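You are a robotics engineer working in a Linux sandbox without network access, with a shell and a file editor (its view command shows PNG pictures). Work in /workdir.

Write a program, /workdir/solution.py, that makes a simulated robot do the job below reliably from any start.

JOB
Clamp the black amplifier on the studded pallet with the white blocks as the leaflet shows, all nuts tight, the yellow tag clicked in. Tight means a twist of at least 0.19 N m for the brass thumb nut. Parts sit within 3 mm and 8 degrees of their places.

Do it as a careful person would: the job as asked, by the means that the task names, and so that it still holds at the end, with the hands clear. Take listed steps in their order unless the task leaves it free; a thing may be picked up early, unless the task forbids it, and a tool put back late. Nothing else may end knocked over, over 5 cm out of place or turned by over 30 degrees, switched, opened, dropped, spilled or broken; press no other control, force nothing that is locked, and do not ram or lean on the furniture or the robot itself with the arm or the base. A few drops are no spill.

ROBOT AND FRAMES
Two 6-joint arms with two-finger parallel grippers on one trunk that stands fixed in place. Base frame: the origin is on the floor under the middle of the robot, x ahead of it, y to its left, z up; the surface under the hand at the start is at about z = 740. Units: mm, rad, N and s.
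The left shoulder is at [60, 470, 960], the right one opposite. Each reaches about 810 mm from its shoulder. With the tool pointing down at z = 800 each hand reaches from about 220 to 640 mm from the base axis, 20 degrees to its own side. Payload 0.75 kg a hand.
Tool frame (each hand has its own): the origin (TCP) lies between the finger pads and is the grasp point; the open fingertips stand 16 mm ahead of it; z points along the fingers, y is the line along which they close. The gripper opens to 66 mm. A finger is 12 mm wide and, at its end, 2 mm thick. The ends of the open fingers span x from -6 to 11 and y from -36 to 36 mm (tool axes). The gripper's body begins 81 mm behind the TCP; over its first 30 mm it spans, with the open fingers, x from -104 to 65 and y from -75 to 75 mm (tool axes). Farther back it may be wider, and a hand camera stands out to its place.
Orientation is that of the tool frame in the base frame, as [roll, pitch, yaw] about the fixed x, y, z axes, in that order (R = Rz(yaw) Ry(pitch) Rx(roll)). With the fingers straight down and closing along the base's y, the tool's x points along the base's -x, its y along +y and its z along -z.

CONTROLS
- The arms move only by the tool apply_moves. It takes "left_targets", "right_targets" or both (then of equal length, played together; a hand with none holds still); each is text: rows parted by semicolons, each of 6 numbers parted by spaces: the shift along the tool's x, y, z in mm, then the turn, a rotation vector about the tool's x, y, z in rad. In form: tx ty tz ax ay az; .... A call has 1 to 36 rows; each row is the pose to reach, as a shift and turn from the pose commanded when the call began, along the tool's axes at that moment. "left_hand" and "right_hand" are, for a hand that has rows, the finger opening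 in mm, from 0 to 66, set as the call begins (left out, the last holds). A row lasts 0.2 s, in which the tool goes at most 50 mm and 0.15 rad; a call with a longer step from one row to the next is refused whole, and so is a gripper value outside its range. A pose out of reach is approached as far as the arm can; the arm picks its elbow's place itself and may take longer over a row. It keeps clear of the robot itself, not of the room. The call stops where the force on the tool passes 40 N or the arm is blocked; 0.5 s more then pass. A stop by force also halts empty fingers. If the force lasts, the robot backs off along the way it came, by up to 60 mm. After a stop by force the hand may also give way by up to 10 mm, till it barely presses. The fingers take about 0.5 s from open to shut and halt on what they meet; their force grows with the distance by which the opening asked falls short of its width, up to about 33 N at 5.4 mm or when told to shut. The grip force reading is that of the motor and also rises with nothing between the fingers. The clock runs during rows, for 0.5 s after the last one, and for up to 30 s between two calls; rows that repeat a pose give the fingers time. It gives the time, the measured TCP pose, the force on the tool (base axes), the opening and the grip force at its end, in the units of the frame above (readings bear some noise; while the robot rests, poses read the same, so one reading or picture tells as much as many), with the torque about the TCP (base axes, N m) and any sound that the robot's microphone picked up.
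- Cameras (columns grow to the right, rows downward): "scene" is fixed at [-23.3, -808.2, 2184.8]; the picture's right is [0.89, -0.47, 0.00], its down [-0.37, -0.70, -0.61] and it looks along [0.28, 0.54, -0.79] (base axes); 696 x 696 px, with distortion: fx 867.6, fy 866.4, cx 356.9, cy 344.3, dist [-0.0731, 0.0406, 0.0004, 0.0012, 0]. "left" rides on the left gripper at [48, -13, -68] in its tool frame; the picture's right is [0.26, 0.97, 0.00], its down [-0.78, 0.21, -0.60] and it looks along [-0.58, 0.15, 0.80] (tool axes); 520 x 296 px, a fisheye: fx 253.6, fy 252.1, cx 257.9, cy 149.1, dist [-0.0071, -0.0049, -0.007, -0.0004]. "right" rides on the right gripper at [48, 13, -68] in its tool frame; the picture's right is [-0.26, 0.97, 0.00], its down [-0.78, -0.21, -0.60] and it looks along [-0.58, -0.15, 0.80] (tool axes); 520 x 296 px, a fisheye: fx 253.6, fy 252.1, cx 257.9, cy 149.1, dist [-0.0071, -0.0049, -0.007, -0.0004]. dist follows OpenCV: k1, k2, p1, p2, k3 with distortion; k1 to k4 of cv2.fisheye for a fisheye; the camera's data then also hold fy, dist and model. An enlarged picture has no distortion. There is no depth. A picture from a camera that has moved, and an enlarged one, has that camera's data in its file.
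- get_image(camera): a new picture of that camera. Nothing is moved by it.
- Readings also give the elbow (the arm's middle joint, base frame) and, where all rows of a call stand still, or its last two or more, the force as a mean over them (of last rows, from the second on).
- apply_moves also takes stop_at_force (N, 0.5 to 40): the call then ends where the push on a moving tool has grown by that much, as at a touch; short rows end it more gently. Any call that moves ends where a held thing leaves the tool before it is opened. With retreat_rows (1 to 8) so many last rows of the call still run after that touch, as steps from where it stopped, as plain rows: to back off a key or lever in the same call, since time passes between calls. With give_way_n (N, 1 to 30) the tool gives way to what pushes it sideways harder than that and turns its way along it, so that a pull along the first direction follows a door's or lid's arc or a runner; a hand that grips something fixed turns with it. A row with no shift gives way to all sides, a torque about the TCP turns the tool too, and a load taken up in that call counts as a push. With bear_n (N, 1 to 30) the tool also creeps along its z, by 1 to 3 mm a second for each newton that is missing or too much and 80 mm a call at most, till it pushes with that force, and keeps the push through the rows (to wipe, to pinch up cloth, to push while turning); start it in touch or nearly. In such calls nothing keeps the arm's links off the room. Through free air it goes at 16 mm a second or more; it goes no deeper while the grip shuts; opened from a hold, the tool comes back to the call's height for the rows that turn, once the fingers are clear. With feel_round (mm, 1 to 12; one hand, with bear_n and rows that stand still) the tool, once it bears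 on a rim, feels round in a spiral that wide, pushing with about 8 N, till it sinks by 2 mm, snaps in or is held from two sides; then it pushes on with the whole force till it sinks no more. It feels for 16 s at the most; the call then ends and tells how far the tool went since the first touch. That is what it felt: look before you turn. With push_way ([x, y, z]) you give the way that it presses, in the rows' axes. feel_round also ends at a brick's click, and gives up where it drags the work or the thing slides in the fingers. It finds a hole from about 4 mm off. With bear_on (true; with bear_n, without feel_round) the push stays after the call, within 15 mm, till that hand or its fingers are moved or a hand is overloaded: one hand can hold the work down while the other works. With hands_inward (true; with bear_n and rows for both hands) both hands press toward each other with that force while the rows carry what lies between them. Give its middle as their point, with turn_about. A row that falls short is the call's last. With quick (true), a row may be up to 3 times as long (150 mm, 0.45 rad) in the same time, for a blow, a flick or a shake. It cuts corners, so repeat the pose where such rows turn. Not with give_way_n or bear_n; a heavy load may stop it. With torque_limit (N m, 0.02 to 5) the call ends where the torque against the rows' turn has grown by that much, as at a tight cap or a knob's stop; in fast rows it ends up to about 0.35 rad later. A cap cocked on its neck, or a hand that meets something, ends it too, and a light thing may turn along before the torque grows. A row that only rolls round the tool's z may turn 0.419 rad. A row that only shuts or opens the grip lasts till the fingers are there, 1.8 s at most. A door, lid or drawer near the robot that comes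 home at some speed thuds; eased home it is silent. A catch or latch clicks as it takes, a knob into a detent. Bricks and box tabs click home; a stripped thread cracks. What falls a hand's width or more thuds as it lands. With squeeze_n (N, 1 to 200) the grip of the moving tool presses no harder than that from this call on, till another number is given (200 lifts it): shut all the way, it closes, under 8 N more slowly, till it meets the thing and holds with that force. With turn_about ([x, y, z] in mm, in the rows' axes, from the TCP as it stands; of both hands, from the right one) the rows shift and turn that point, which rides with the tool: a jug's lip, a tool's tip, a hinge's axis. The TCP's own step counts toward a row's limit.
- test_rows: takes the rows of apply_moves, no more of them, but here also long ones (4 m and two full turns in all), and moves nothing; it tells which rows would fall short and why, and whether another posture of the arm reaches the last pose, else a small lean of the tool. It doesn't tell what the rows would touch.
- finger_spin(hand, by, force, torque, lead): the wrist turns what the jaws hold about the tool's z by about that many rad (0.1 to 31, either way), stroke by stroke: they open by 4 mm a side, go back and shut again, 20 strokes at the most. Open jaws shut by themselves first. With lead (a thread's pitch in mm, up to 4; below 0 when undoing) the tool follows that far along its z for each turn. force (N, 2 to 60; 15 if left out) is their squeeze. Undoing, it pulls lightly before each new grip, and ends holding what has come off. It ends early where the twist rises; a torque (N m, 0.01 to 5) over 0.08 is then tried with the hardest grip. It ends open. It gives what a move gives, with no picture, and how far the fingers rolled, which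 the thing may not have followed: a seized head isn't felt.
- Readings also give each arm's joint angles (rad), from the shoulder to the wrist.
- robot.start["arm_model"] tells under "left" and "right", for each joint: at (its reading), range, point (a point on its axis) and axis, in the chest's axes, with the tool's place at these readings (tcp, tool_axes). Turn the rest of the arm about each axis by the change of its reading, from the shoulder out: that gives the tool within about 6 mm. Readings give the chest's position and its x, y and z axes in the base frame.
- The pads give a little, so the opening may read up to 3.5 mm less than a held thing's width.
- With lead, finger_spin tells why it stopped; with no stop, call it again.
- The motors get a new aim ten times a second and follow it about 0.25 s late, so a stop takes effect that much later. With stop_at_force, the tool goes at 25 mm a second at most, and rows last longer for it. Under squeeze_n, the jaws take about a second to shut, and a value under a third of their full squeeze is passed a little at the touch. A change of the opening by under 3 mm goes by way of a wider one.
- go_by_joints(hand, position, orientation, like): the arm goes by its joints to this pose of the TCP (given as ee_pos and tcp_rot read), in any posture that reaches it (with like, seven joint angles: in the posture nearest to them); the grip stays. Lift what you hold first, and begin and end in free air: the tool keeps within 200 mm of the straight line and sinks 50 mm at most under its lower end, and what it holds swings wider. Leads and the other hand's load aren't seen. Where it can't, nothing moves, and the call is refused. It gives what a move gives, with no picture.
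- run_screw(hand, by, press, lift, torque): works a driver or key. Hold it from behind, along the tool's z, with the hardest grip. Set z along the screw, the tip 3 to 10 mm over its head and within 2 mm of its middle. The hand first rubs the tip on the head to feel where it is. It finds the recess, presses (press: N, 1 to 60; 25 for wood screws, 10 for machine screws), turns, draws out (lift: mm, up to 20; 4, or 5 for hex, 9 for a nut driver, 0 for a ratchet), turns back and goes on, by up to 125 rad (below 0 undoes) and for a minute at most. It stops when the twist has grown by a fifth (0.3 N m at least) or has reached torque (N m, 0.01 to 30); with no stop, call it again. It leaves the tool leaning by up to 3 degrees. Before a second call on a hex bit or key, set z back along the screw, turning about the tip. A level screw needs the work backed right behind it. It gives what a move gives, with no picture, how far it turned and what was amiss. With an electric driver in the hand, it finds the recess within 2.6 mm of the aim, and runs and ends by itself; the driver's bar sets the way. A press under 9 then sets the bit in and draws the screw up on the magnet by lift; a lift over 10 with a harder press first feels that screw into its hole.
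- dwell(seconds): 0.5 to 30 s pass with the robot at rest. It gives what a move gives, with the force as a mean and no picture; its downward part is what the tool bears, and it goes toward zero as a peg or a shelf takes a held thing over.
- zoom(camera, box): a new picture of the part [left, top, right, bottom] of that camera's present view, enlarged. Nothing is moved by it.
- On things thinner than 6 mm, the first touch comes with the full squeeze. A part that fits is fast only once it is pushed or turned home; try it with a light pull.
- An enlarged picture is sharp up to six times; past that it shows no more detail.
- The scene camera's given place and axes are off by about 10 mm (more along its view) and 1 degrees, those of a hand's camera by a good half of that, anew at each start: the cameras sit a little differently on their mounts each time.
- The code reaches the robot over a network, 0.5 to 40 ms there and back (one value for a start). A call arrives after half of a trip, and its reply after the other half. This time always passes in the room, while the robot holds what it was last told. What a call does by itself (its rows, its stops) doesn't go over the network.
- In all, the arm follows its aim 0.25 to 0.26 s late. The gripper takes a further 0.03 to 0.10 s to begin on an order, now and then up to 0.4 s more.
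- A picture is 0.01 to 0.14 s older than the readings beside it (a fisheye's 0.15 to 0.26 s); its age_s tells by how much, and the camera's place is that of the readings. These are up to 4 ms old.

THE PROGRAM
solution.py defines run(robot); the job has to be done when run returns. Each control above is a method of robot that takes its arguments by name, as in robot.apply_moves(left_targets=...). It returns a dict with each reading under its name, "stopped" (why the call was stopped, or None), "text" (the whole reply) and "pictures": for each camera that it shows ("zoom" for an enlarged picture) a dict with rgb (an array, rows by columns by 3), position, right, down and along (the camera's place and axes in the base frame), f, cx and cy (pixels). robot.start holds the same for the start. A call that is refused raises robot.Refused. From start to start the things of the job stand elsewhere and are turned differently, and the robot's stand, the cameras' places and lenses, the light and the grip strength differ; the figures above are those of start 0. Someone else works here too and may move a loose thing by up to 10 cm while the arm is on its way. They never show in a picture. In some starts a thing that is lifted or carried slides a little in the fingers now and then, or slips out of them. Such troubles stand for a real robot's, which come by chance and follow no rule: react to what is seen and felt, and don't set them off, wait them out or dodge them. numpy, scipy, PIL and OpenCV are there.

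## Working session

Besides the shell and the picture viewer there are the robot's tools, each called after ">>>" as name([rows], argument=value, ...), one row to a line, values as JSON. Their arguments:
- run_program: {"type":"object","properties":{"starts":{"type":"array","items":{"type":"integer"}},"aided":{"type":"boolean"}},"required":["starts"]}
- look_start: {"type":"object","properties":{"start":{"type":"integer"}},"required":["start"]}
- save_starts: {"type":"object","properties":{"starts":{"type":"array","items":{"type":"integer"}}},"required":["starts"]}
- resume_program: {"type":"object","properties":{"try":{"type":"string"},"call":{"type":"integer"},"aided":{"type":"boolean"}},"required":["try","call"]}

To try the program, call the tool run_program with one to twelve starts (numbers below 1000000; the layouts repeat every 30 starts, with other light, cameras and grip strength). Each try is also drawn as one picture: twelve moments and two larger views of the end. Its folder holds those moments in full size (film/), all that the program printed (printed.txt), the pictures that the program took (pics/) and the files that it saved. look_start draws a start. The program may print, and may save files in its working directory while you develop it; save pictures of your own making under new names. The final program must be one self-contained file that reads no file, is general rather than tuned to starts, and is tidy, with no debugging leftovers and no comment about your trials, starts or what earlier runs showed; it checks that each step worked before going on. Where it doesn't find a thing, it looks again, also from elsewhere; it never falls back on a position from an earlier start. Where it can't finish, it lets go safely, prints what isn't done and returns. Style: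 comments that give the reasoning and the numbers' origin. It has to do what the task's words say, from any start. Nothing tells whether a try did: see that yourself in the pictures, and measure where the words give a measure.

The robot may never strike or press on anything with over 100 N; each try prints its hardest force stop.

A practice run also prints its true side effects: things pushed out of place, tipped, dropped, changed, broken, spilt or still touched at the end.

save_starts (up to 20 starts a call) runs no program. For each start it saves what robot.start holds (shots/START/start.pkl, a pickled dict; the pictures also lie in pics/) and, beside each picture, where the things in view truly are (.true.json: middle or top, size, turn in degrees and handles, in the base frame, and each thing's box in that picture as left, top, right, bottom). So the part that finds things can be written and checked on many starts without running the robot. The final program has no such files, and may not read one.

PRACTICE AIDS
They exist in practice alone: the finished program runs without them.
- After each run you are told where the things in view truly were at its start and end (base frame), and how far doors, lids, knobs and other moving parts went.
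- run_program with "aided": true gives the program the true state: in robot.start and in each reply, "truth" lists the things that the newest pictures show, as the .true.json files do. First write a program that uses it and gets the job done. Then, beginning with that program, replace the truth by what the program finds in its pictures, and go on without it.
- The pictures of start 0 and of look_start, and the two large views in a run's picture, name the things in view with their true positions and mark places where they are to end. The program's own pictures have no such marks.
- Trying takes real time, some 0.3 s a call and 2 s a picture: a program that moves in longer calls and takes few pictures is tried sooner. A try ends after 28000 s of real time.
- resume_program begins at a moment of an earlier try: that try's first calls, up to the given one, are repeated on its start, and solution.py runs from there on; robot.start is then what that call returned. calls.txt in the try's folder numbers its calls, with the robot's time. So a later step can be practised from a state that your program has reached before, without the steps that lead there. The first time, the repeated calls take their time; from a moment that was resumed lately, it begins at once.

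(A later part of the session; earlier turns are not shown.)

```bash
cd /workdir; cat src/60_finding.py
```

```text
# ---------------------------------------------------------------------------
# Finding things by their colour on the green table, then by their edges.
# ---------------------------------------------------------------------------

CELL, CORNER, CELLS = 3.0, np.array([130.0, -600.0]), (260, 400)    # a grid over all that the arms reach
GRID = CORNER + CELL * np.moveaxis(np.indices(CELLS), 0, -1)


def from_above(picture, image, height):
    """An image of the picture's size on the grid, as if all it shows lay at this height."""
    points = apply(inv(picture.pose), np.dstack([GRID, np.full(CELLS, height)]))
    pixels = picture.project(points).astype(np.float32)
    pixels[~picture.shows(pixels) | (points[..., 2] < 0)] = -9
    return cv2.remap(image, pixels, None, cv2.INTER_NEAREST)


def table_colour(picture):
    """The table's colour for this camera: that of the least red third of the grey and green in front."""
    ahead = (abs(GRID[..., 0] - 450) < 200) & (abs(GRID[..., 1]) < 350)
    found = from_above(picture, picture.rgb, TABLE)[ahead] + 4.0
    found = found[(found[:, 1] > 45) & (abs(found[:, 2] / found[:, 1] - 1) < 0.3)]
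    red = found[:, 0] / found[:, 1]
    return np.median(found[red <= np.percentile(red, 10) + 0.06], axis=0)


def colours(picture):
    """Each pixel's class, or 0 where the room isn't seen. Beside the table, white has
    1.36 times as much red for its green, a rest twice the blue, and brass under half."""
    r, g, b = ((cv2.GaussianBlur(picture.rgb.astype(np.float32), (0, 0), 0.7) + 4) / picture.green).transpose(2, 0, 1)
    # The exposure changes from picture to picture, so lightness is taken beside the table in this one.
    table = g[(r < 1.17 * g) & (b < 1.2 * g) & (g > 0.5) & (picture.open > 0)]
    light = g / (np.clip(np.median(table), 0.85, 1.5) if len(table) > 0.05 * g.size else 1)
    classes = np.select([(b > 1.4 * g) & (b > 0.35), (b < 0.68 * g) & (r > 1.15 * g), light < 0.38, r < 1.17 * g,
                         light < 0.55, light > 1.05], [BLUE, GOLD, BLACK, GREEN, BLACK, WHITE], GREY)
    return classes.astype(np.uint8) * picture.open


def best_matches(image, inside, around, yaws, allowed):
    """For each yaw the best (score, x, y, yaw) of a box on the grid: the image is to be
    high in the box inside and low in the rest of the box around (x0, x1, y0, y1)."""
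    reach = int(norm(np.abs(around).reshape(2, 2).max(1)) / CELL)
    offsets = CELL * (np.moveaxis(np.indices((2 * reach + 1,) * 2), 0, -1) - reach)
    found = []
    for yaw in yaws:
        x, y = np.moveaxis(offsets @ rot_z(yaw)[:2, :2], -1, 0)
        core, whole = ((x > x0) & (x < x1) & (y > y0) & (y < y1) for x0, x1, y0, y1 in (inside, around))
        rim = whole & ~core
        score = cv2.filter2D(image, -1, core / core.sum() - rim / rim.sum(), borderType=cv2.BORDER_CONSTANT)
        best = np.where(allowed, score, -9).argmax()
        found.append((score.flat[best], *GRID.reshape(-1, 2)[best], yaw))
    return sorted(found, reverse=True)


def find_pallet(picture, screens=()):
    """The pallet's fit, or None: a white square on green, then the quarter turn that suits its marks."""
    classes = from_above(picture, colours(picture), TABLE + PLATE)
    image = (classes == WHITE) - 1.0 * (classes == GREEN)
    allowed = (abs(GRID[..., 0] - 450) < 220) & (abs(GRID[..., 1]) < 300)
    _, x, y, yaw = best_matches(image, (-135, 135) * 2, (-170, 170) * 2, np.arange(0, 90, 5) * DEG, allowed)[0]
    expected = inv(picture.pose) @ flat(x, y, TABLE + PLATE, yaw)
    for doubt in (spread((12, 12, 20), (3, 3, 4)), spread((8, 8, 10), (2, 2, 2))):
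        fits = [locate(picture, PALLET, expected @ flat(0, 0, 0, turn), doubt, screens)
                for turn in np.arange(4) * np.pi / 2]
        best = max(fits, key=lambda fit: fit.share)
        expected = best.T
    return best if best.good and best.matched > 80 else None


def map_furniture(room, pictures):
    """The table's edges and the leaflet's foot, from where the pictures show green."""
    maps = np.array([from_above(picture, colours(picture), room.table) for picture in pictures])
    green = (maps == GREEN).sum(0) > 0.4 * (maps > 0).sum(0)
    _, labels, sizes, _ = cv2.connectedComponentsWithStats(green.astype(np.uint8))
    table = labels == 1 + sizes[1:, cv2.CC_STAT_AREA].argmax()
    x, y = GRID[table.sum(1) > 50, 0, 0], GRID[0, table.sum(0) > 50, 1]
    room.set_table(x.min(), y.min(), y.max())
    image = ((maps == WHITE).any(0) & ~green) - 1.0 * green
    image[PALLET.distance(apply(inv(room.pallet), np.dstack([GRID, np.full(CELLS, room.table + 5)]))) < 10] = -1
    allowed = (abs(GRID[..., 0] - 700) < 150) & (abs(GRID[..., 1]) < 300)
    _, x, y, yaw = best_matches(image, (0, 40, -212, 212), (-30, 40, -250, 250), np.arange(-20, 21) * DEG, allowed)[0]
    room.set_leaflet(flat(x, y, room.table, yaw))


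def silhouette(picture, points, T):
    """The convex outline in the picture of points that are given in the frame T."""
    seen = apply(inv(picture.pose) @ T, points)
    seen[:, 2] = np.maximum(seen[:, 2], 5)
    return cv2.convexHull(picture.project(seen).astype(np.float32))


def painted(picture, outline, margin=0):
    mask = cv2.fillConvexPoly(np.zeros_like(picture.open), np.rint(outline).astype(np.int32), 1)
    return cv2.dilate(mask, np.ones((2 * margin + 1,) * 2, np.uint8)) > 0


def middle_of(outline):
    m = cv2.moments(outline)
    return np.array([m["m10"], m["m01"]]) / max(m["m00"], 1e-6)


def at_height(picture, pixels, height):
    rays = picture.rays(pixels) @ picture.pose[:3, :3].T
    return picture.pose[:3, 3] + rays * ((height - picture.pose[2, 3]) / np.minimum(rays[..., 2:], -0.05))


def colour_mask(room, picture, classes, kind, margin):
    """Where the picture has the kind's colour and no known thing is the reason."""
    def cover(points, T):
        return painted(picture, silhouette(picture, points, T), margin)

    mask = classes == kind.colour
    if kind in (BLOCK, AMPLIFIER):
        pallet = cover(PALLET.samples[:, :3], room.pallet)
        plate, mask = mask & pallet, mask & ~pallet
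        if kind is BLOCK and kind in room.missing() and plate.sum() > 300:
            # A block has 6 % more blue for its red than the pallet, in the shade too.
            r, _, b = (cv2.GaussianBlur(picture.rgb.astype(np.float32), (0, 0), 1) + 4).transpose(2, 0, 1)
            mask |= (pallet & np.isin(classes, (WHITE, GREY)) & (b / r > 1.04 * np.median((b / r)[plate]))
                     & ~cover(1.3 * TAG.points * (1, 1, 0.3), room.pallet @ TAG.places[0]))        # not the ring
    for part in room.parts:
        # Most things have some black and white on them, and the amplifier a brown patch.
        if part.kind is AMPLIFIER and part.place is not None and kind in room.missing():
            mask &= ~cover(LABEL, part.T)
        elif kind.colour in (WHITE, BLACK, part.kind.colour) or part.kind is AMPLIFIER:
            mask &= ~cover(part.kind.points, part.T)
    return cv2.morphologyEx(mask.astype(np.uint8), cv2.MORPH_OPEN, np.ones((margin // 3 + 1,) * 2, np.uint8))


Patch = collections.namedtuple("Patch", "kind outline place is_whole")


def strange_patches(room, picture):
    """The patches on the table that no known thing explains."""
    classes, found = colours(picture), []
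    margin = int(1 + 3 * picture.focal[0] / (picture.pose[2, 3] - room.table))      # about 3 mm, in pixels
    blind = cv2.dilate(1 - picture.open, np.ones((5, 5), np.uint8), borderValue=1) > 0
    for kind in (AMPLIFIER, REST, NUT, BLOCK):
        _, labels, sizes, _ = cv2.connectedComponentsWithStats(colour_mask(room, picture, classes, kind, margin))
        for label in np.nonzero(sizes[1:, cv2.CC_STAT_AREA] > 25)[0] + 1:
            patch = labels == label
            outline = cv2.convexHull(np.argwhere(patch)[:, ::-1].astype(np.float32))
            ground = at_height(picture, outline[:, 0], room.table + 10)
            size = cv2.contourArea(ground[:, :2].astype(np.float32)) / kind.radius ** 2
            is_label = (kind is BLOCK and not room.fitted(AMPLIFIER)
                        and (classes[painted(picture, outline, margin) & ~patch] == BLACK).mean() > 0.25)
            if 0.4 < size < 9 and room.on_table(ground.mean(0)) and not is_label:
                # For its green, the tag has at most 0.3 of the table's blue, and brass at least 0.4.
                _, g, b = ((picture.rgb[patch] + 4.0) / picture.green).T
                found.append(Patch(TAG if kind is NUT and np.percentile(b / g, 25) < 0.35 else kind, outline,
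                                   ground.mean(0), size > 0.7 and not blind[patch].any()))
    return found


def fit_in_room(picture, shape, T, covariance, hidden_by=()):
    """locate() with poses in the base frame."""
    back = inv(picture.pose)
    fit = locate(picture, shape, back @ T, covariance, [(other, back @ place) for other, place in hidden_by])
    log("fit", [k.name for k in STEPS if k.shape is shape], fit.T, fit.matched, fit.visible, back @ T)
    fit.T = picture.pose @ fit.T
    return fit


def lying_doubt(T, mm, degrees):
    """Covariance for a part that lies level, but may be off sideways and turned by so much."""
    return carried(pose(rotation=T[:3, :3].T), spread((mm, mm, 1.5), (0.5, 0.5, degrees)))


def overlap(picture, patch, T):
    """How well a part at T and the patch cover each other, from 0 to 1."""
    own = silhouette(picture, patch.kind.points, T)
    common = cv2.intersectConvexConvex(own, patch.outline)[0]
    return common / (cv2.contourArea(patch.outline) + cv2.contourArea(own) - common)


def patch_fits(room, picture, patch):
    """Fits to the edges from those poses, in each stance, whose outlines suit the patch best."""
    kind, fits, suits = patch.kind, [], functools.partial(overlap, picture, patch)
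    for height in (60, 25, 12):                             # on the amplifier, the pallet or the table
        seen = at_height(picture, middle_of(patch.outline), room.table + height)
        if room.ground(seen) > seen[2] - 16:
            break
    for stance in kind.stances:
        poses = [shifted(turn @ stance, (*seen[:2], room.ground(seen)))
                 for turn in (TURNS[:1] if kind.is_round and abs(stance[2, 2]) > 0.99 else TURNS)]
        for _ in range(2):
            poses = [shifted(T, seen - at_height(picture, middle_of(silhouette(picture, kind.points, T)), seen[2]))
                     for T in poses]
        # A face in the shade isn't in the patch, which puts its middle off by some mm.
        fits += [fit_in_room(picture, kind.shape, T, lying_doubt(T, mm, 6), room.things())
                 for T in sorted(poses, key=suits)[-6:] if suits(T) > 0.35
                 for mm in ((2, 5) if stance[2, 2] > 0.99 else (3,))]
    return sorted(fits, key=lambda fit: fit.merit)


def halves(patch):
    """A patch cut across its length, in case it shows two parts that touch."""
    points = patch.outline[:, 0]
    points = np.concatenate(np.linspace(points, np.roll(points, 1, axis=0), 8))
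    along = (points - middle_of(patch.outline)) @ np.linalg.svd(points - points.mean(0))[2][0]
    return [patch._replace(outline=cv2.convexHull(points[side * along > 0].astype(np.float32))) for side in (1, -1)]


def identify(room, picture, patch):
    """The part that a patch shows, or None."""
    kind = patch.kind
    for place in room.free_places(kind):                    # it may have fallen into its place
        seat = room.pallet @ place
        if overlap(picture, patch, seat) > 0.4:
            fit = fit_in_room(picture, kind.shape, seat, spread((1, 1, 2), (1, 1, 3)), room.things())
            if fit.sure and sits(kind, seat, fit.T):
                return Part(kind, seat, place)
    fits = patch_fits(room, picture, patch)
    if not (fits and fits[-1].sure) and kind in room.missing():         # it may touch or lean on something
        others = [fit for half in halves(patch) for fit in patch_fits(room, picture, half)[-2:]]
        others += [fit_in_room(picture, kind.shape, fit.T, spread(4, 12), room.things()) for fit in fits[-4:] + others]
        fits = sorted(fits + [fit for fit in others if fit.sure], key=lambda fit: fit.merit)
    return Part(kind, room.laid(kind, fits[-1].T)) if fits and fits[-1].good else None


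def refit(room, picture, part):
    """A known part's fit near where it was; if that leaves doubt, it is also fitted as if it were new."""
    fits = []
    for mm, degrees in ((2, 3), (5, 8)):
        fits.append(fit_in_room(picture, part.kind.shape, part.T, lying_doubt(part.T, mm, degrees), room.things(part)))
        if fits[-1].share > 0.85 or fits[-1].visible < 26:
            return fits[-1]
    room.drop(part)
    for patch in strange_patches(room, picture):
        if patch.kind is part.kind and patch.is_whole and norm(patch.place - part.middle()) < part.kind.radius:
            fits += [fit for fit in patch_fits(room, picture, patch) if fit.sure and fit.share > fits[0].share + 0.08]
    room.add(part)
    return max(fits, key=lambda fit: fit.merit)


def sits(kind, seat, T):
    """Whether a part that is seen at T is on its seat, as far as a picture can tell."""
    off = inv(seat) @ T
    return (norm(off[:2, 3]) < 3 and off[2, 3] < 3 and tilt_of(off) < 8 * DEG
            and (kind.is_round or abs(yaw_of(off)) < 8 * DEG))


def forget_missing(room, picture):
    """Strike out the loose parts whose places are in plain view and lack their colour."""
    classes, eye = colours(picture), picture.pose[:3, 3]
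    for part in room.loose():
        outline = silhouette(picture, part.kind.points, part.T)
        if (picture.shows(outline).all() and norm(part.middle() - eye) < 600
                and not any(shape.hides(apply(inv(T), [part.middle()]), apply(inv(T), eye))[0]
                            for shape, T in room.things(part))
                and np.isin(classes[painted(picture, outline)],
                            (part.kind.colour, GREY if part.kind is BLOCK else -1)).mean() < 0.12):
            log("forget", part.kind.name, part.T)
            room.lose(part)
```

```bash
cd /workdir; cat src/70_handling.py
```

```text
# ---------------------------------------------------------------------------
# Looking and handling. Each step is checked; one that fails raises Trouble.
# ---------------------------------------------------------------------------

# Where a hand looks over the table from, clear of the shelf: distance from the shoulder,
# heading inwards, further turn and lean (degrees). The open fingers hide part of each view.
LOOKOUTS = [(300, 55, 10, 0), (280, 45, -10, 15), (190, 25, -15, 18), (190, 25, -10, -12)]
NUT_GRIP = 36.3         # the TCP above a nut's underside: the fingertips then cover its head
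NUT_WIDTH = 24.5
NUT_OPENING = 35        # the fingers then pass the amplifier as they turn back
STROKE = 2.6            # the wrist turns a nut from this far back to this far on
# The twist that is read holds the wrist's friction and some noise. A nut is tightened to FIRM;
# should the fingers slip before that, it is enough to pass the 0.19 N m asked for in two strokes.
FRICTION = 0.07
TIGHT, FIRM = 0.19 + FRICTION + 0.04, 0.19 + FRICTION + 0.12


def lookout(arm, radius, heading, turn=0, lean=0, height=110):
    heading *= -arm.side * DEG
    return pointing(arm.shoulder + rot_z(heading) @ (radius, 0, height), heading - arm.side * turn * DEG, lean * DEG)


def parking(arm):
    return lookout(arm, 180, 20, height=50)


def over_nut(arm, T, roll, height):
    return pointing(T[:3, 3] + height * UP, arm.heading(T[:3, 3]), 0, roll)


def apart(A, B):
    """How far two poses of a part are apart, in mm at 30 mm from its middle."""
    step = step_of(inv(A) @ B)
    return norm(step[:3]) + 30 * norm(step[3:])


class Hands:
    def __init__(self, room):
        self.room, self.arms = room, room.arms

    def travel(self, arm, goal, opening=None):
        """Go there through free air; only one hand is over the table at a time."""
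        for other in self.arms:
            if other is not arm:
                self.park(other)
        self.move(arm, goal, opening)

    def move(self, arm, goal, opening):
        arm.set_aim()
        arm.go(*route(self.room, arm, goal, opening or round(arm.opening)), opening=opening, rest=4)

    def park(self, arm):
        if norm(arm.miss(parking(arm))[:3]) > 30:
            self.move(arm, parking(arm), None if arm.load else OPEN)

    # -- Looking ------------------------------------------------------------

    def see_load(self, arm, picture):
        """Measure how the load lies in the fingers: it can slide, and swing between the pads."""
        pads, best = pose((PAD, 0, FINGER_TIP - 4)), None
        for scale, swing in ((1, 0), (3, 0), (2, -15), (2, 15), (2, -30), (2, 30), (2, -45), (2, 45)):
            hold = pads @ pose(rotation=rot_y(swing * DEG)) @ inv(pads) @ arm.hold
            doubt = carried(inv(hold), spread((2 * scale, 1, 2 * scale), (1.5, 3 * scale, 2)))
            fit = fit_in_room(picture, arm.load.kind.shape, arm.tool() @ hold, doubt)
            if best is None or fit.share > best.share + 0.06 and fit.merit > best.merit and (fit.sure or swing == 0):
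                best = fit
            if best.share > 0.82:
                break
        log("note", "load", round(best.share, 2), (step_of(arm.tool() @ arm.hold) * 0 + step_of(inv(arm.hold) @ inv(arm.tool()) @ best.T) / [1, 1, 1, DEG, DEG, DEG]).round().astype(int).tolist())
        if best.good:
            arm.hold = inv(arm.tool()) @ best.T
            picture.open[painted(picture, silhouette(picture, arm.load.kind.points, best.T), 3)] = 0
        return best.good

    def see_pallet(self, picture):
        """The pallet's pose as this very picture has it, so that the arm's errors cancel."""
        # A calibrated camera has the pallet's height right to 0.5 mm, and its tilt to 0.1 degrees.
        for doubt in (spread((2, 2, 0.8), (0.15, 0.15, 0.7)), spread((9, 9, 1), (0.2, 0.2, 3.5))):
            fit = fit_in_room(picture, PALLET, self.room.pallet, doubt, self.room.things()[1:])
            if fit.good:
                self.room.set_pallet(fit.T)
                return fit.T
        self.room.pallet_lost = True
        raise Trouble("the pallet isn't where it was")

    def see_parts(self, arm, picture):
        """Bring the loose parts in view up to date; gives the poses of those near the hand."""
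        room, seen = self.room, {}
        forget_missing(room, picture)
        for patch in strange_patches(room, picture):
            if patch.is_whole and norm(patch.place - picture.pose[:3, 3]) < 300:
                room.add(identify(room, picture, patch))
        for part in room.loose():
            if norm(part.middle() - arm.tool()[:3, 3]) < 110 + part.kind.radius:
                fit = refit(room, picture, part)
                if fit.good:
                    seen[part] = room.laid(part.kind, fit.T, on_ground=False)
                    part.T = room.laid(part.kind, fit.T)
        return seen

    def scan(self, arm):
        """Look for parts from where the hand is; each strange patch is enlarged to tell what it is."""
        room, picture = self.room, arm.look()
        if room.pallet_lost:
            fit = find_pallet(picture)
            if fit is None:
                return
            room.set_pallet(picture.pose @ fit.T)
        forget_missing(room, picture)
        for patch in strange_patches(room, picture):
            room.glimpses.append(patch)
            middle, half = middle_of(patch.outline), max(44, 0.8 * np.ptp(patch.outline, axis=0).max())
            is_near = norm(patch.place - picture.pose[:3, 3]) < (720 if patch.place[1] * arm.side > -60 else 350)
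            is_new = not any(cv2.pointPolygonTest(silhouette(picture, part.kind.points, part.T), middle, False) > 0
                             for part in room.loose())
            if patch.is_whole and is_near and is_new and room.missing():
                box = np.clip([middle - half, middle + half], 0, picture.size - 1)
                close = arm.look(box.astype(int).ravel().tolist())
                for kind in STEPS:                          # one kind after the other: a label isn't a block
                    for other in strange_patches(room, close):
                        if other.kind is kind and other.is_whole:
                            room.add(identify(room, close, other))

    def view_of(self, point, distance, roll):
        """The arm and the pose, if there are any, that show a point just ahead of the open fingers."""
        # The camera stands 48 mm beside and 68 mm behind the TCP; the point is 26 degrees off the tool's z.
        stand = pose(((distance + 68) * np.tan(26 * DEG) - 48, 0, -distance))
        views = [(arm, pointing(point, arm.heading(point), lean, roll) @ stand)
                 for arm, lean in itertools.product(self.arms, (-0.25, 0, 0.3, 0.6))]
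        return sorted(((arm, T) for arm, T in views
                       if arm.reaches(T) and self.room.arm_gap(arm, T, hand_balls(OPEN)) > 6),
                      key=lambda view: view[0].strain(view[1]))[:1]

    def search_views(self):
        """Where a thing was last seen, the table from afar, whatever was glimpsed, then all of it closely."""
        room = self.room
        for roll in (0, 2.4) * (room.lost_at is not None):
            yield from self.view_of((*room.lost_at[:2], room.table), 170, roll)
        for arm, view in itertools.product(self.arms, LOOKOUTS):
            yield arm, lookout(arm, *view)
        for roll in (0, 1.6, -1.6):
            for place in room.unexplained()[:4]:
                yield from self.view_of(place, 120, roll)
        for roll in (1.4, -1.4):
            yield from self.view_of(room.pallet[:3, 3], 170, roll)
        for y, x in itertools.product(np.linspace(room.right + 90, room.left - 90, 5), (room.front + 100, 580)):
            yield from self.view_of((x, y, room.table), 190, 0)

    def search(self):
        """Look about till nothing is missing."""
        room = self.room
        room.glimpses = []
        for arm, T in self.search_views():
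            if not room.pallet_lost and not room.missing():
                break
            self.travel(arm, T, OPEN)
            self.scan(arm)
        room.lost_at = None

    # -- Taking and putting down ----------------------------------------------

    def close_on(self, arm, T, width, slant=0):
        arm.go(backed(T, 1), step=6)
        arm.settle(T, tries=3)
        arm.grip(0)
        if not width - 3.5 < arm.opening < width + slant + 1.5:     # the pads give by up to 3.5 mm
            raise Trouble(f"the {arm.name} fingers closed to {arm.opening} mm instead of {width}")

    def pick(self, move):
        """Take the part; gives False if it lies so differently that the plan must be made anew."""
        arm, part, planned = move.arm, move.part, move.part.T
        self.travel(arm, arm.nearest(backed(planned @ move.grasp, 55)), move.openings[0])
        for last in (False, True):
            T = self.see_parts(arm, arm.look()).get(part)
            if T is None:
                self.room.lose(part)
                raise Trouble(f"a {part.kind.name} isn't where it was")
            if (apart(planned, T) > 12 or not arm.reaches(T @ move.grasp)
                    or self.room.arm_gap(arm, part.T @ move.grasp, hand_balls(move.openings[0])) < 0.5):
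                return False
            if not last:
                arm.go(arm.nearest(backed(T @ move.grasp, 24)), step=10, rest=3)
                arm.settle(arm.nearest(backed(T @ move.grasp, 24)), 1.5, 2)
        self.close_on(arm, T @ move.grasp, move.width, move.slant)
        self.room.drop(part)
        if move.slant and arm.opening < move.width + 0.3 * move.slant:     # the jaws have turned it square
            T = T @ flat(0, 0, 0, wrap(4 * np.arctan2(move.grasp[1, 1], move.grasp[0, 1])) / 4)
        arm.load, arm.hold = part, inv(arm.tool()) @ T
        arm.go(arm.nearest(lifted(arm.tool(), max(25, part.kind.entry + 6))), step=8)
        for each in self.arms:
            each.heard = False
        return True

    def let_go(self, arm, opening):
        """Open and draw back along the fingers; the load stays where it is."""
        part = arm.load
        arm.relax()
        arm.grip(opening)
        if part:
            part.T, arm.load = self.room.laid(part.kind, arm.tool() @ arm.hold), None
            self.room.add(part)
        arm.go(backed(arm.tool(), 20), step=8, rest=0)
        arm.go(arm.nearest(backed(arm.tool(), 30)), step=15, rest=4)

    def hover(self, arm, target, height):
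        T = arm.nearest(lifted(target @ inv(arm.hold), height))
        if not arm.reaches(T):
            raise Trouble(f"the {arm.load.kind.name} lies too badly in the fingers")
        self.travel(arm, T)

    def put_down(self, arm, target, opening):
        self.hover(arm, target, 25)
        picture = arm.look()
        self.see_load(arm, picture)
        self.see_parts(arm, picture)
        goal = target @ inv(arm.hold)
        load = np.pad(apply(lifted(target, 3), arm.load.kind.points), ((0, 0), (0, 1)))
        if not arm.reaches(goal) or min(self.room.gap(load), self.room.arm_gap(arm, lifted(goal, 2), hand_balls(opening))) < 0:
            raise Trouble(f"there is no room to put the {arm.load.kind.name} down")
        arm.go(lifted(goal, 4), step=6)
        arm.settle(lifted(goal, 4), 1.2, 2)
        arm.go(lifted(goal, -2), step=2, rest=2)            # a little too low, so that it surely stands
        self.let_go(arm, opening)
        self.see_parts(arm, arm.look())

    def set_aside(self, arm):
        """Put the load down as it lies in the fingers, upright if that can be done."""
        room, part = self.room, arm.load
        spots = room.free_spots(part)
        spots = spots[np.argsort(norm(spots - arm.tool()[:3, 3], axis=1))[:40]]
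        targets = (np.array(lying_at(part.kind, part.kind.stances, spots))[:, None] @ part.kind.spins).reshape(-1, 4, 4)
        cost = (arm.strain(targets @ inv(arm.hold)) + 0.003 * norm(targets[:, :3, 3] - arm.tool()[:3, 3], axis=1)
                + 2 * REGRASP * (targets[:, 2, 2] < 0.99) + 0.5 * np.array([room.ground(T[:3, 3]) > room.table for T in targets]))
        for target in targets[np.argsort(cost)[:min(400, np.isfinite(cost).sum())]]:
            opening = room.roomy_opening(arm, target @ inv(arm.hold), round(arm.opening) + 2, part, target, 0)
            if opening:
                return self.put_down(arm, target, opening)
        raise Trouble(f"there is no place to put the {part.kind.name} down")

    # -- Fitting --------------------------------------------------------------

    def lower(self, arm, goal, kind):
        """Bring the load down onto its seat; tells whether it got there."""
        def height():
            return -arm.miss(goal)[2]

        def feel():
            arm.play([arm.aim] * 3, bear_n=8, feel_round=3, push_way=(-arm.tool()[2, :3]).tolist())

        arm.go(lifted(goal, kind.entry + 3), step=4)
        arm.settle(lifted(goal, kind.entry + 3), 0.6)
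        arm.go(lifted(goal, kind.entry - 7), step=2, rest=2)
        log("lower", kind.name, "entry", height(), arm.miss(goal))
        if height() > kind.entry - 2.5:
            arm.press(6)
            log("lower", kind.name, "pressed", height(), arm.miss(goal))
        if height() > kind.entry - 2.5:
            feel()
            log("lower", kind.name, "felt", height(), arm.miss(goal))
        if height() > kind.entry - 2.5:
            return False
        if height() > 1:
            arm.go(lifted(goal, -3), step=4, rest=2)
            log("lower", kind.name, "home", height(), arm.miss(goal))
        if height() > 4 and kind is BLOCK:
            self.clear_flange(arm, goal)
            log("lower", kind.name, "cam", height(), arm.miss(goal))
        if height() > 4:
            feel()
            log("lower", kind.name, "felt home", height(), arm.miss(goal))
        if height() > 2:
            arm.press(6)
            log("lower", kind.name, "pressed home", height(), arm.miss(goal))
        return height() < 2.5

    def clear_flange(self, arm, goal):
        """The amplifier has 1 mm of play to either side, and a block passes its flange by
        only 0.5 mm. Turned by 12.5 degrees each way on its stud, the block's lip pushes
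        the amplifier back to the middle; then the block is rocked down past the flange."""
        stud = goal @ arm.hold @ flat(0, BLOCK_HOLE, 0)
        path = [(0, 14), (6, 14), (10, 14), (12.5, 14), (0, 14), (-6, 14), (-10, 14), (-12.5, 14),
                (-3, 13), (-3, 7), (0, 6), (2.5, 6), (0, -3)]
        arm.go(*(stud @ flat(0, 0, height, turn * DEG) @ inv(stud) @ goal for turn, height in path), step=4, rest=2)

    def fit(self, arm, target, opening):
        """Put the load on its place; load and pallet are measured in one picture."""
        room, part, kind = self.room, arm.load, arm.load.kind
        place = inv(room.pallet) @ target
        self.hover(arm, target, kind.entry + 13)
        for _ in range(4):
            picture = arm.look()
            if not self.see_load(arm, picture):
                break
            goal = self.see_pallet(picture) @ place @ inv(arm.hold)
            if not arm.reaches(goal) or room.arm_gap(arm, lifted(goal, 1.5), hand_balls(opening)) < -1.5:
                break
            above = arm.nearest(lifted(goal, kind.entry + 13))
            if norm(arm.miss(above)[:2]) < 8 and norm(arm.miss(above)[3:]) < 0.08:
                if self.lower(arm, goal, kind) or kind is TAG and self.snapped():
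                    self.let_go(arm, opening)
                    part.place = place
                    if kind is TAG and not self.snapped():
                        self.push_in(arm, apply(goal @ arm.hold, TAG_TOP * UP), opening)
                    return self.check_fitted(arm, part)
                arm.go(lifted(arm.tool(), kind.entry + 13 + arm.miss(goal)[2]), step=5)
                arm.set_aim()
            arm.go(above, step=8, rest=4)
        raise Trouble(f"the {kind.name} doesn't go into its place")

    def check_fitted(self, arm, part):
        """Look whether the part sits as it should, from other sides too if need be."""
        room = self.room
        for other, T in [(arm, None)] + [view for roll in (1.4, -1.4, 0)
                                         for view in self.view_of(part.middle(), 75, roll)]:
            if T is not None:
                self.travel(other, T, OPEN)
            picture = other.look()
            seat = self.see_pallet(picture) @ part.place
            fit = fit_in_room(picture, part.kind.shape, seat, spread((1, 1, 1.5), (1.5, 1.5, 3)), room.things(part))
            log("fitted", part.kind.name, step_of(inv(seat) @ fit.T), fit.share)
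            if fit.good and sits(part.kind, seat, fit.T):
                return
        room.lose(part)
        raise Trouble(f"a {part.kind.name} doesn't sit right")

    # -- Making fast ------------------------------------------------------------

    def snapped(self):
        return any(arm.heard for arm in self.arms)

    def push_in(self, arm, top, opening):
        """Press the tag down with the shut fingers, harder and harder; it snaps at 5 to 7 N.
        Pressed while it is held, it might jam and take the pallet along."""
        T = pose(top, arm.tool()[:3, :3]) @ pose((-PAD, 0, -FINGER_TIP))
        arm.set_aim()
        arm.grip(0)
        arm.go(lifted(T, 7), step=8)
        arm.settle(lifted(T, 7))
        arm.go(T, step=2)
        for force in (6, 10, 15, 20):
            if not self.snapped():
                arm.press(force)
                log("note", "click", force, arm.heard, arm.miss(T)[:3].round(1).tolist())
        self.let_go(arm, 0)
        arm.grip(opening)

    def check_tag(self, tag):
        """A tag that lies in its ring and hasn't snapped is taken out and fitted anew."""
        tag.done = self.snapped()
        if not tag.done:
            tag.place = None
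            raise Trouble("the tag hasn't clicked in")

    def grip_nut(self, arm, nut, roll, height, ahead=0):
        """Take hold of a nut on its stud, with the TCP so high over its underside and so far behind its axis."""
        arm.set_aim()
        arm.roll(roll, rest=3)
        picture = arm.look()
        T = self.see_pallet(picture) @ nut.place
        fit = fit_in_room(picture, NUT.shape, T, spread((0.7, 0.7, 0.7), 0.3), self.room.things(nut))
        log("note", "nut", round(fit.share, 2), (inv(T) @ fit.T)[:3, 3].round(1).tolist())
        T = over_nut(arm, fit.T if fit.good else T, roll, height) @ pose((-ahead, 0, 0))
        self.close_on(arm, T, NUT_WIDTH - 1, 1)

    def run_down(self, arm, nut):
        """One long stroke of the wrist on a nut that still turns freely."""
        self.grip_nut(arm, nut, -STROKE, NUT_GRIP)
        # Fingers that slip round a seated nut work their way off it, so the stroke ends by torque.
        speed = 0.4 if nut.place[2, 3] > BLOCK_TOP + 1.6 else 0.25
        stopped = arm.roll(STROKE, speed, torque_limit=0.08)["stopped"]
        sunk = (arm.q[5] + STROKE) / (2 * np.pi)            # the thread's pitch is 1 mm
        nut.place = lifted(nut.place, -min(sunk, nut.place[2, 3] - BLOCK_TOP))
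        nut.seated = bool(stopped) or nut.place[2, 3] < BLOCK_TOP + 0.1
        log("stroke", nut.place[2, 3], nut.seated, arm.twist, arm.q[5], arm.opening, arm.reply["stopped"])
        arm.relax()
        arm.grip(NUT_OPENING)

    def wrench(self, arm, nut):
        """One short stroke on a seated nut, in steps of 4 degrees (0.04 N m); gives the greatest twist.

        The fingertips may slip at 0.22 N m, so the nut is taken deep in the jaws, where they
        hold twice that. They then have room only while they close along the amplifier's side.
        """
        along = wrap(2 * (arm.heading(nut.T[:3, 3]) - yaw_of(self.room.pallet)) + np.pi) / 2
        self.grip_nut(arm, nut, along - 0.4, NUT_GRIP - 14.5, 2)
        twist = 0
        for _ in range(12):
            arm.roll(arm.aim[5] + 0.07, rest=0)
            twist = max(twist, arm.twist)
            log("wrench", arm.twist, arm.aim[5] - arm.q[5], arm.q[5])
            if twist >= FIRM:
                break
        log("stroke", nut.place[2, 3], nut.seated, arm.twist, arm.q[5], arm.opening, None)
        arm.relax()
        arm.grip(NUT_OPENING)
        arm.go(lifted(arm.tool(), 20), step=8, rest=3)
        return twist

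    def tighten(self, nut):
        arm = min(self.arms, key=lambda arm: arm.radius(nut.middle()))
        self.travel(arm, over_nut(arm, nut.T, -STROKE, NUT_GRIP + 25), NUT_OPENING)
        twists = []
        for _ in range(16):                                 # 7 turns take 9 strokes
            if not nut.seated:
                self.run_down(arm, nut)
                continue
            twists.append(self.wrench(arm, nut))
            nut.seated = twists[-1] > FRICTION + 0.1
            nut.done = twists[-1] >= FIRM or sum(twist > TIGHT for twist in twists) > 1
            if nut.done:
                return arm.go(arm.nearest(lifted(arm.tool(), 25)), step=15)
        raise Trouble("a nut doesn't get tight")

    # -- The pallet -----------------------------------------------------------

    def drag(self, shift, yaw):
        """Slide the pallet by a shift: by the amplifier once that is clamped, else by the
        free stud that turns it most nearly to the given yaw."""
        room = self.room
        studs = [Part(STUD, room.pallet @ flat(*place[:2, 3], 0)) for place in room.free_places(NUT)]
        studs.sort(key=lambda stud: abs(wrap(yaw_of(dragged(room.pallet, stud.T[:3, 3], shift)) - yaw))
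                   + 0.001 * min(arm.radius(stud.T[:3, 3]) for arm in self.arms))
        is_clamped = sum(nut.done for nut in room.fitted(NUT)) >= 2
        for handle in (room.fitted(AMPLIFIER) if is_clamped else []) + studs:
            kind, place = handle.kind, inv(room.pallet) @ handle.T
            cost = strains(room, kind, np.array([handle.T, shifted(handle.T, 1.3 * shift)])).sum(1)
            for a, s, g in sorted(np.argwhere(np.isfinite(cost)), key=lambda index: cost[tuple(index)]):
                arm, grasp = self.arms[a], kind.spins[s] @ kind.grasps[g]
                opening = room.roomy_opening(arm, handle.T @ grasp, kind.widths[g], handle, handle.T, 2)
                end = shifted(handle.T @ grasp, 1.3 * shift)
                if opening and room.arm_gap(arm, end, GRIPPER) > 0:
                    self.travel(arm, arm.nearest(backed(handle.T @ grasp, 45)), opening)
                    T = self.see_pallet(arm.look()) @ place @ grasp
                    arm.go(arm.nearest(backed(T, 24)), step=10)
                    self.close_on(arm, T, kind.widths[g])
                    start = arm.tool()
                    # The soft arm trails by about 12 mm under the pallet's friction.
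                    arm.go(shifted(start, shift * (1 + 12 / norm(shift))), step=5, rest=3)
                    room.set_pallet(dragged(room.pallet, handle.T[:3, 3], -arm.miss(start)[:3]))
                    self.let_go(arm, opening)
                    self.see_pallet(arm.look())
                    return
        raise Trouble("the pallet can't be got hold of")


def dragged(pallet, point, shift):
    """Where the pallet gets to when a point of it is pulled. Its friction is spread
    as if 150 mm from its middle (measured), which sets how much it turns."""
    lever = (point - pallet[:3, 3]) * (1, 1, 0)
    turn = rot_z(np.cross(lever, shift)[2] / (150 ** 2 + lever @ lever))
    return pose(pallet[:3, 3] + shift + lever - turn @ lever, turn @ pallet[:3, :3])
```

```bash
cd /workdir; cat src/80_job.py; cat dev/main.py dev/debug.py dev/build.sh
```

```text
# ---------------------------------------------------------------------------
# The job.
# ---------------------------------------------------------------------------

# A nut is turned by an upright hand, which reaches 599 mm from its shoulder and is
# steady to about this far. The pallet is drawn nearer for the work if need be.
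STEADY_REACH = 582.0
AT_HOME = 30.0          # the pallet is slid back to within this much: 50 mm are allowed
MOST_STEPS = 120        # the job takes 20 to 35 steps if nothing goes wrong
MOST_TROUBLES = 10


class Job:
    def __init__(self, robot):
        self.arms = [Arm(robot, "left"), Arm(robot, "right")]
        self.room = Room(self.arms)
        self.hands = Hands(self.room)
        self.home = None                # where the pallet stood
        self.failed = []                # the moves that went wrong
        self.move = None                # the move in hand

    def prepare(self):
        """Find the pallet, calibrate on it, and map the furniture."""
        room, views = self.room, []
        for arm in self.arms:           # straight back first: the shelf may be beside a hand
            arm.set_aim()
            arm.go(shifted(arm.tool(), (min(0, 230 - arm.tool()[0, 3]), 0, 0)), parking(arm), opening=OPEN)
        for arm in self.arms:
            for view in LOOKOUTS:
                arm.go(lookout(arm, *view), rest=4)
                picture = arm.look()
                picture.green = arm.green = table_colour(picture) if arm.green is None else arm.green
                views.append((arm, arm.q, picture))
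            arm.go(parking(arm))
        found = ((picture, find_pallet(picture)) for first in range(len(LOOKOUTS))
                 for _, _, picture in views[first::len(LOOKOUTS)])
        picture, fit = next(((picture, fit) for picture, fit in found if fit), (None, None))
        if fit is None:
            raise Trouble("the pallet isn't found")
        rough = picture.pose @ fit.T
        calibration = Calibration(self.arms, flat(*rough[:2, 3], TABLE + PLATE, yaw_of(rough)))
        for arm in self.arms:
            arm.go(lookout(arm, *LOOKOUTS[0]))
            views_taken = calibration.tour(arm)
            arm.go(lookout(arm, *LOOKOUTS[0]), parking(arm))
            if views_taken < 6:
                raise Trouble(f"the {arm.name} camera doesn't make out the pallet")
        log("cal", calibration.x, (calibration.residuals(calibration.x) ** 2).sum(), len(calibration.views))
        room.table = calibration.x[26] - PLATE
        room.set_pallet(flat(*calibration.x[24:]))
        for arm, q, picture in views:
            picture.pose = arm.tool(q) @ arm.eye()
        map_furniture(room, [picture for _, _, picture in views])
        self.home = room.pallet
        self.hands.search()
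        return True

    def reach(self, pallet):
        """How far the worst stud is from the nearer shoulder."""
        return max(min(arm.radius(stud) for arm in self.arms) for stud in apply(pallet, np.pad(STUDS, ((0, 0), (0, 1)))))

    def in_the_way(self, shift):
        """The loose parts that the pallet would come near; it sways by some 10 mm when it is pulled."""
        found = []
        for part in self.room.loose():
            points = apply(part.T, part.kind.points) * (1, 1, 0) + (self.room.table + 5) * UP
            if min(PALLET.distance(apply(inv(shifted(self.room.pallet, s * shift)), points)).min()
                   for s in np.linspace(0.3, 1.1, 5)) < 12:
                found.append(part)
        return found

    def working_shift(self):
        """The pallet's least troublesome shift that brings all studs well within reach,
        but no nearer to the robot's body than a hand has room for."""
        options = []
        for y in range(-150, 151, 10):
            for x in range(0, -250, -5):
                shift = np.array([x, y, 0.0])
                pallet = shifted(self.room.pallet, shift)
                if self.reach(pallet) < STEADY_REACH - 10:
                    options.append((norm(shift) + 40 * len(self.in_the_way(shift)) + 3 * max(0, 355 - pallet[0, 3]), shift))
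                    break
        return min(options, key=lambda option: option[0])[1]

    def slide_pallet(self, shift):
        """One step towards shifting the pallet: put a part out of its way, or pull it a bit."""
        room = self.room
        for part in self.in_the_way(shift):
            path = [(PALLET, shifted(room.pallet, s * shift)) for s in (0.4, 0.8, 1.2)]
            spots = room.free_spots(part, path)
            spots = spots[np.argsort(norm(spots - part.middle(), axis=1))[:16]]
            return self.carry([part], lying_at(part.kind, part.kind.stances[:1], spots), False)
        self.hands.drag(shift / np.ceil(norm(shift) / 50), yaw_of(self.home))

    def carry(self, parts, goals, are_places):
        """One move of one of the parts towards one of the goals."""
        def barred(arm, part, grasp):
            return any(arm is move.arm and part is move.part and apart(grasp, move.grasp) < 10 for move in self.failed)

        move = self.move = plan(self.room, parts, goals, barred)
        if move is None:
            for part in parts:
                self.room.lose(part)
            raise Trouble(f"no way is found to move a {parts[0].kind.name}")
        log("move", move.part.kind.name, move.arm.name, move.part.T, move.grasp, move.target, move.is_last, move.openings)
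        if self.hands.pick(move):
            if move.is_last and are_places:
                self.hands.fit(move.arm, move.target, move.openings[1])
            else:
                self.hands.put_down(move.arm, move.target, move.openings[1])

    def step(self):
        """Do the next thing that the leaflet asks for; gives False when nothing is left."""
        room, hands = self.room, self.hands
        slack = next((part for part in room.fitted() if not part.done), None)
        kind = slack.kind if slack else next((kind for kind in STEPS if room.free_places(kind)), None)
        holder = next((arm for arm in self.arms if arm.load), None)
        if holder:
            hands.set_aside(holder)
        elif room.pallet_lost or room.lost_at is not None:
            hands.search()
            if room.pallet_lost:
                raise Trouble("the pallet isn't found")
        elif kind and not slack and not room.loose(kind):
            hands.search()
            if room.free_places(kind) and not room.loose(kind):
                raise Trouble(f"no {kind.name} is found")
        elif kind not in (TAG, None) and self.reach(room.pallet) > STEADY_REACH + 8 * bool(room.fitted()):
            self.slide_pallet(self.working_shift())
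        elif slack:
            (hands.tighten if kind is NUT else hands.check_tag)(slack)
        elif kind:
            self.carry(room.loose(kind), [room.pallet @ place for place in room.free_places(kind)], True)
        elif norm(self.home[:2, 3] - room.pallet[:2, 3]) > AT_HOME:
            shift = self.home[:3, 3] - room.pallet[:3, 3]
            self.slide_pallet(shift * (1 - 12 / norm(shift)))
        else:
            return False
        return True

    def recover(self):
        """After a step has gone wrong: note what has slipped away, and free the empty hands."""
        if self.move:
            self.failed.append(self.move)
        for arm in self.arms:
            if arm.load and arm.grip(0) and arm.opening < arm.load.kind.widths.min() - 4:
                log("note", "lost", arm.load.kind.name, arm.tool()[:3, 3].round())
                arm.load, self.room.lost_at = None, arm.tool()[:3, 3]
            if arm.load is None and arm.tool()[2, 3] < self.room.table + 110:
                self.hands.let_go(arm, np.clip(arm.opening + 14, NUT_OPENING, OPEN))

    def attempt(self, action, *arguments):
        """Do something; gives None if it goes wrong, else whether there is more to do."""
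        try:
            return bool(action(*arguments))
        except (Trouble, self.arms[0].robot.Refused, np.linalg.LinAlgError) as trouble:
            print("Trouble:", trouble)
            log("trouble", str(trouble))
            return None

    def left_to_do(self):
        room = self.room
        if self.home is None:
            return ["the whole job"]
        return ([f"fitting a {kind.name}" for kind in STEPS for _ in room.free_places(kind)]
                + [f"making a {part.kind.name} fast" for part in room.fitted() if not part.done]
                + ["sliding the pallet back"] * int(norm(self.home[:2, 3] - room.pallet[:2, 3]) > AT_HOME))

    def run(self):
        troubles = 0
        for _ in range(MOST_STEPS):
            self.move = None
            if self.home is not None: log("step", self.arms[0].reply["clock"], self.arms[1].reply["clock"], snapshot(self))
            if max(arm.reply["clock"] for arm in self.arms) > 3000: break
            more = self.attempt(self.prepare if self.home is None else self.step)
            if more is None:
                troubles += 1
                self.attempt(self.recover)
            if more is False or troubles == MOST_TROUBLES:
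                break
        for arm in self.arms * (self.home is not None):
            if arm.load:
                self.attempt(self.hands.set_aside, arm)
            self.attempt(self.hands.park, arm)
        print("Not done: " + ", ".join(self.left_to_do()) if self.left_to_do() else "Done.")


def run(robot):
    Job(robot).run()
_run=run
def run(robot):
    try: _run(_Counting(robot))
    finally: dump()
import pickle as _pickle
LOG=[]
def log(*a): LOG.append(a)
def dump(): _pickle.dump(LOG,open('log.pkl','wb'))
def snapshot(job):
    r=job.room
    return dict(errors=[a.errors for a in job.arms],green=[a.green for a in job.arms],table=r.table,pallet=r.pallet,edges=(r.front,r.right,r.left),leaflet=r.leaflet[1],home=job.home,
        parts=[(p.kind.name,p.T,p.place,p.done) for p in r.parts],ncall=NCALL[0])
NCALL=[0]


class _Counting:
    def __init__(s,r): s._r=r
    def __getattr__(s,k):
        v=getattr(s._r,k)
        if k in('start','Refused'): return v
        def f(**kw):
            NCALL[0]+=1; return v(**kw)
        return f
#!/bin/bash
cd /workdir; cat src/*.py dev/debug.py "$@" > solution.py; python dev/names.py solution.py
```

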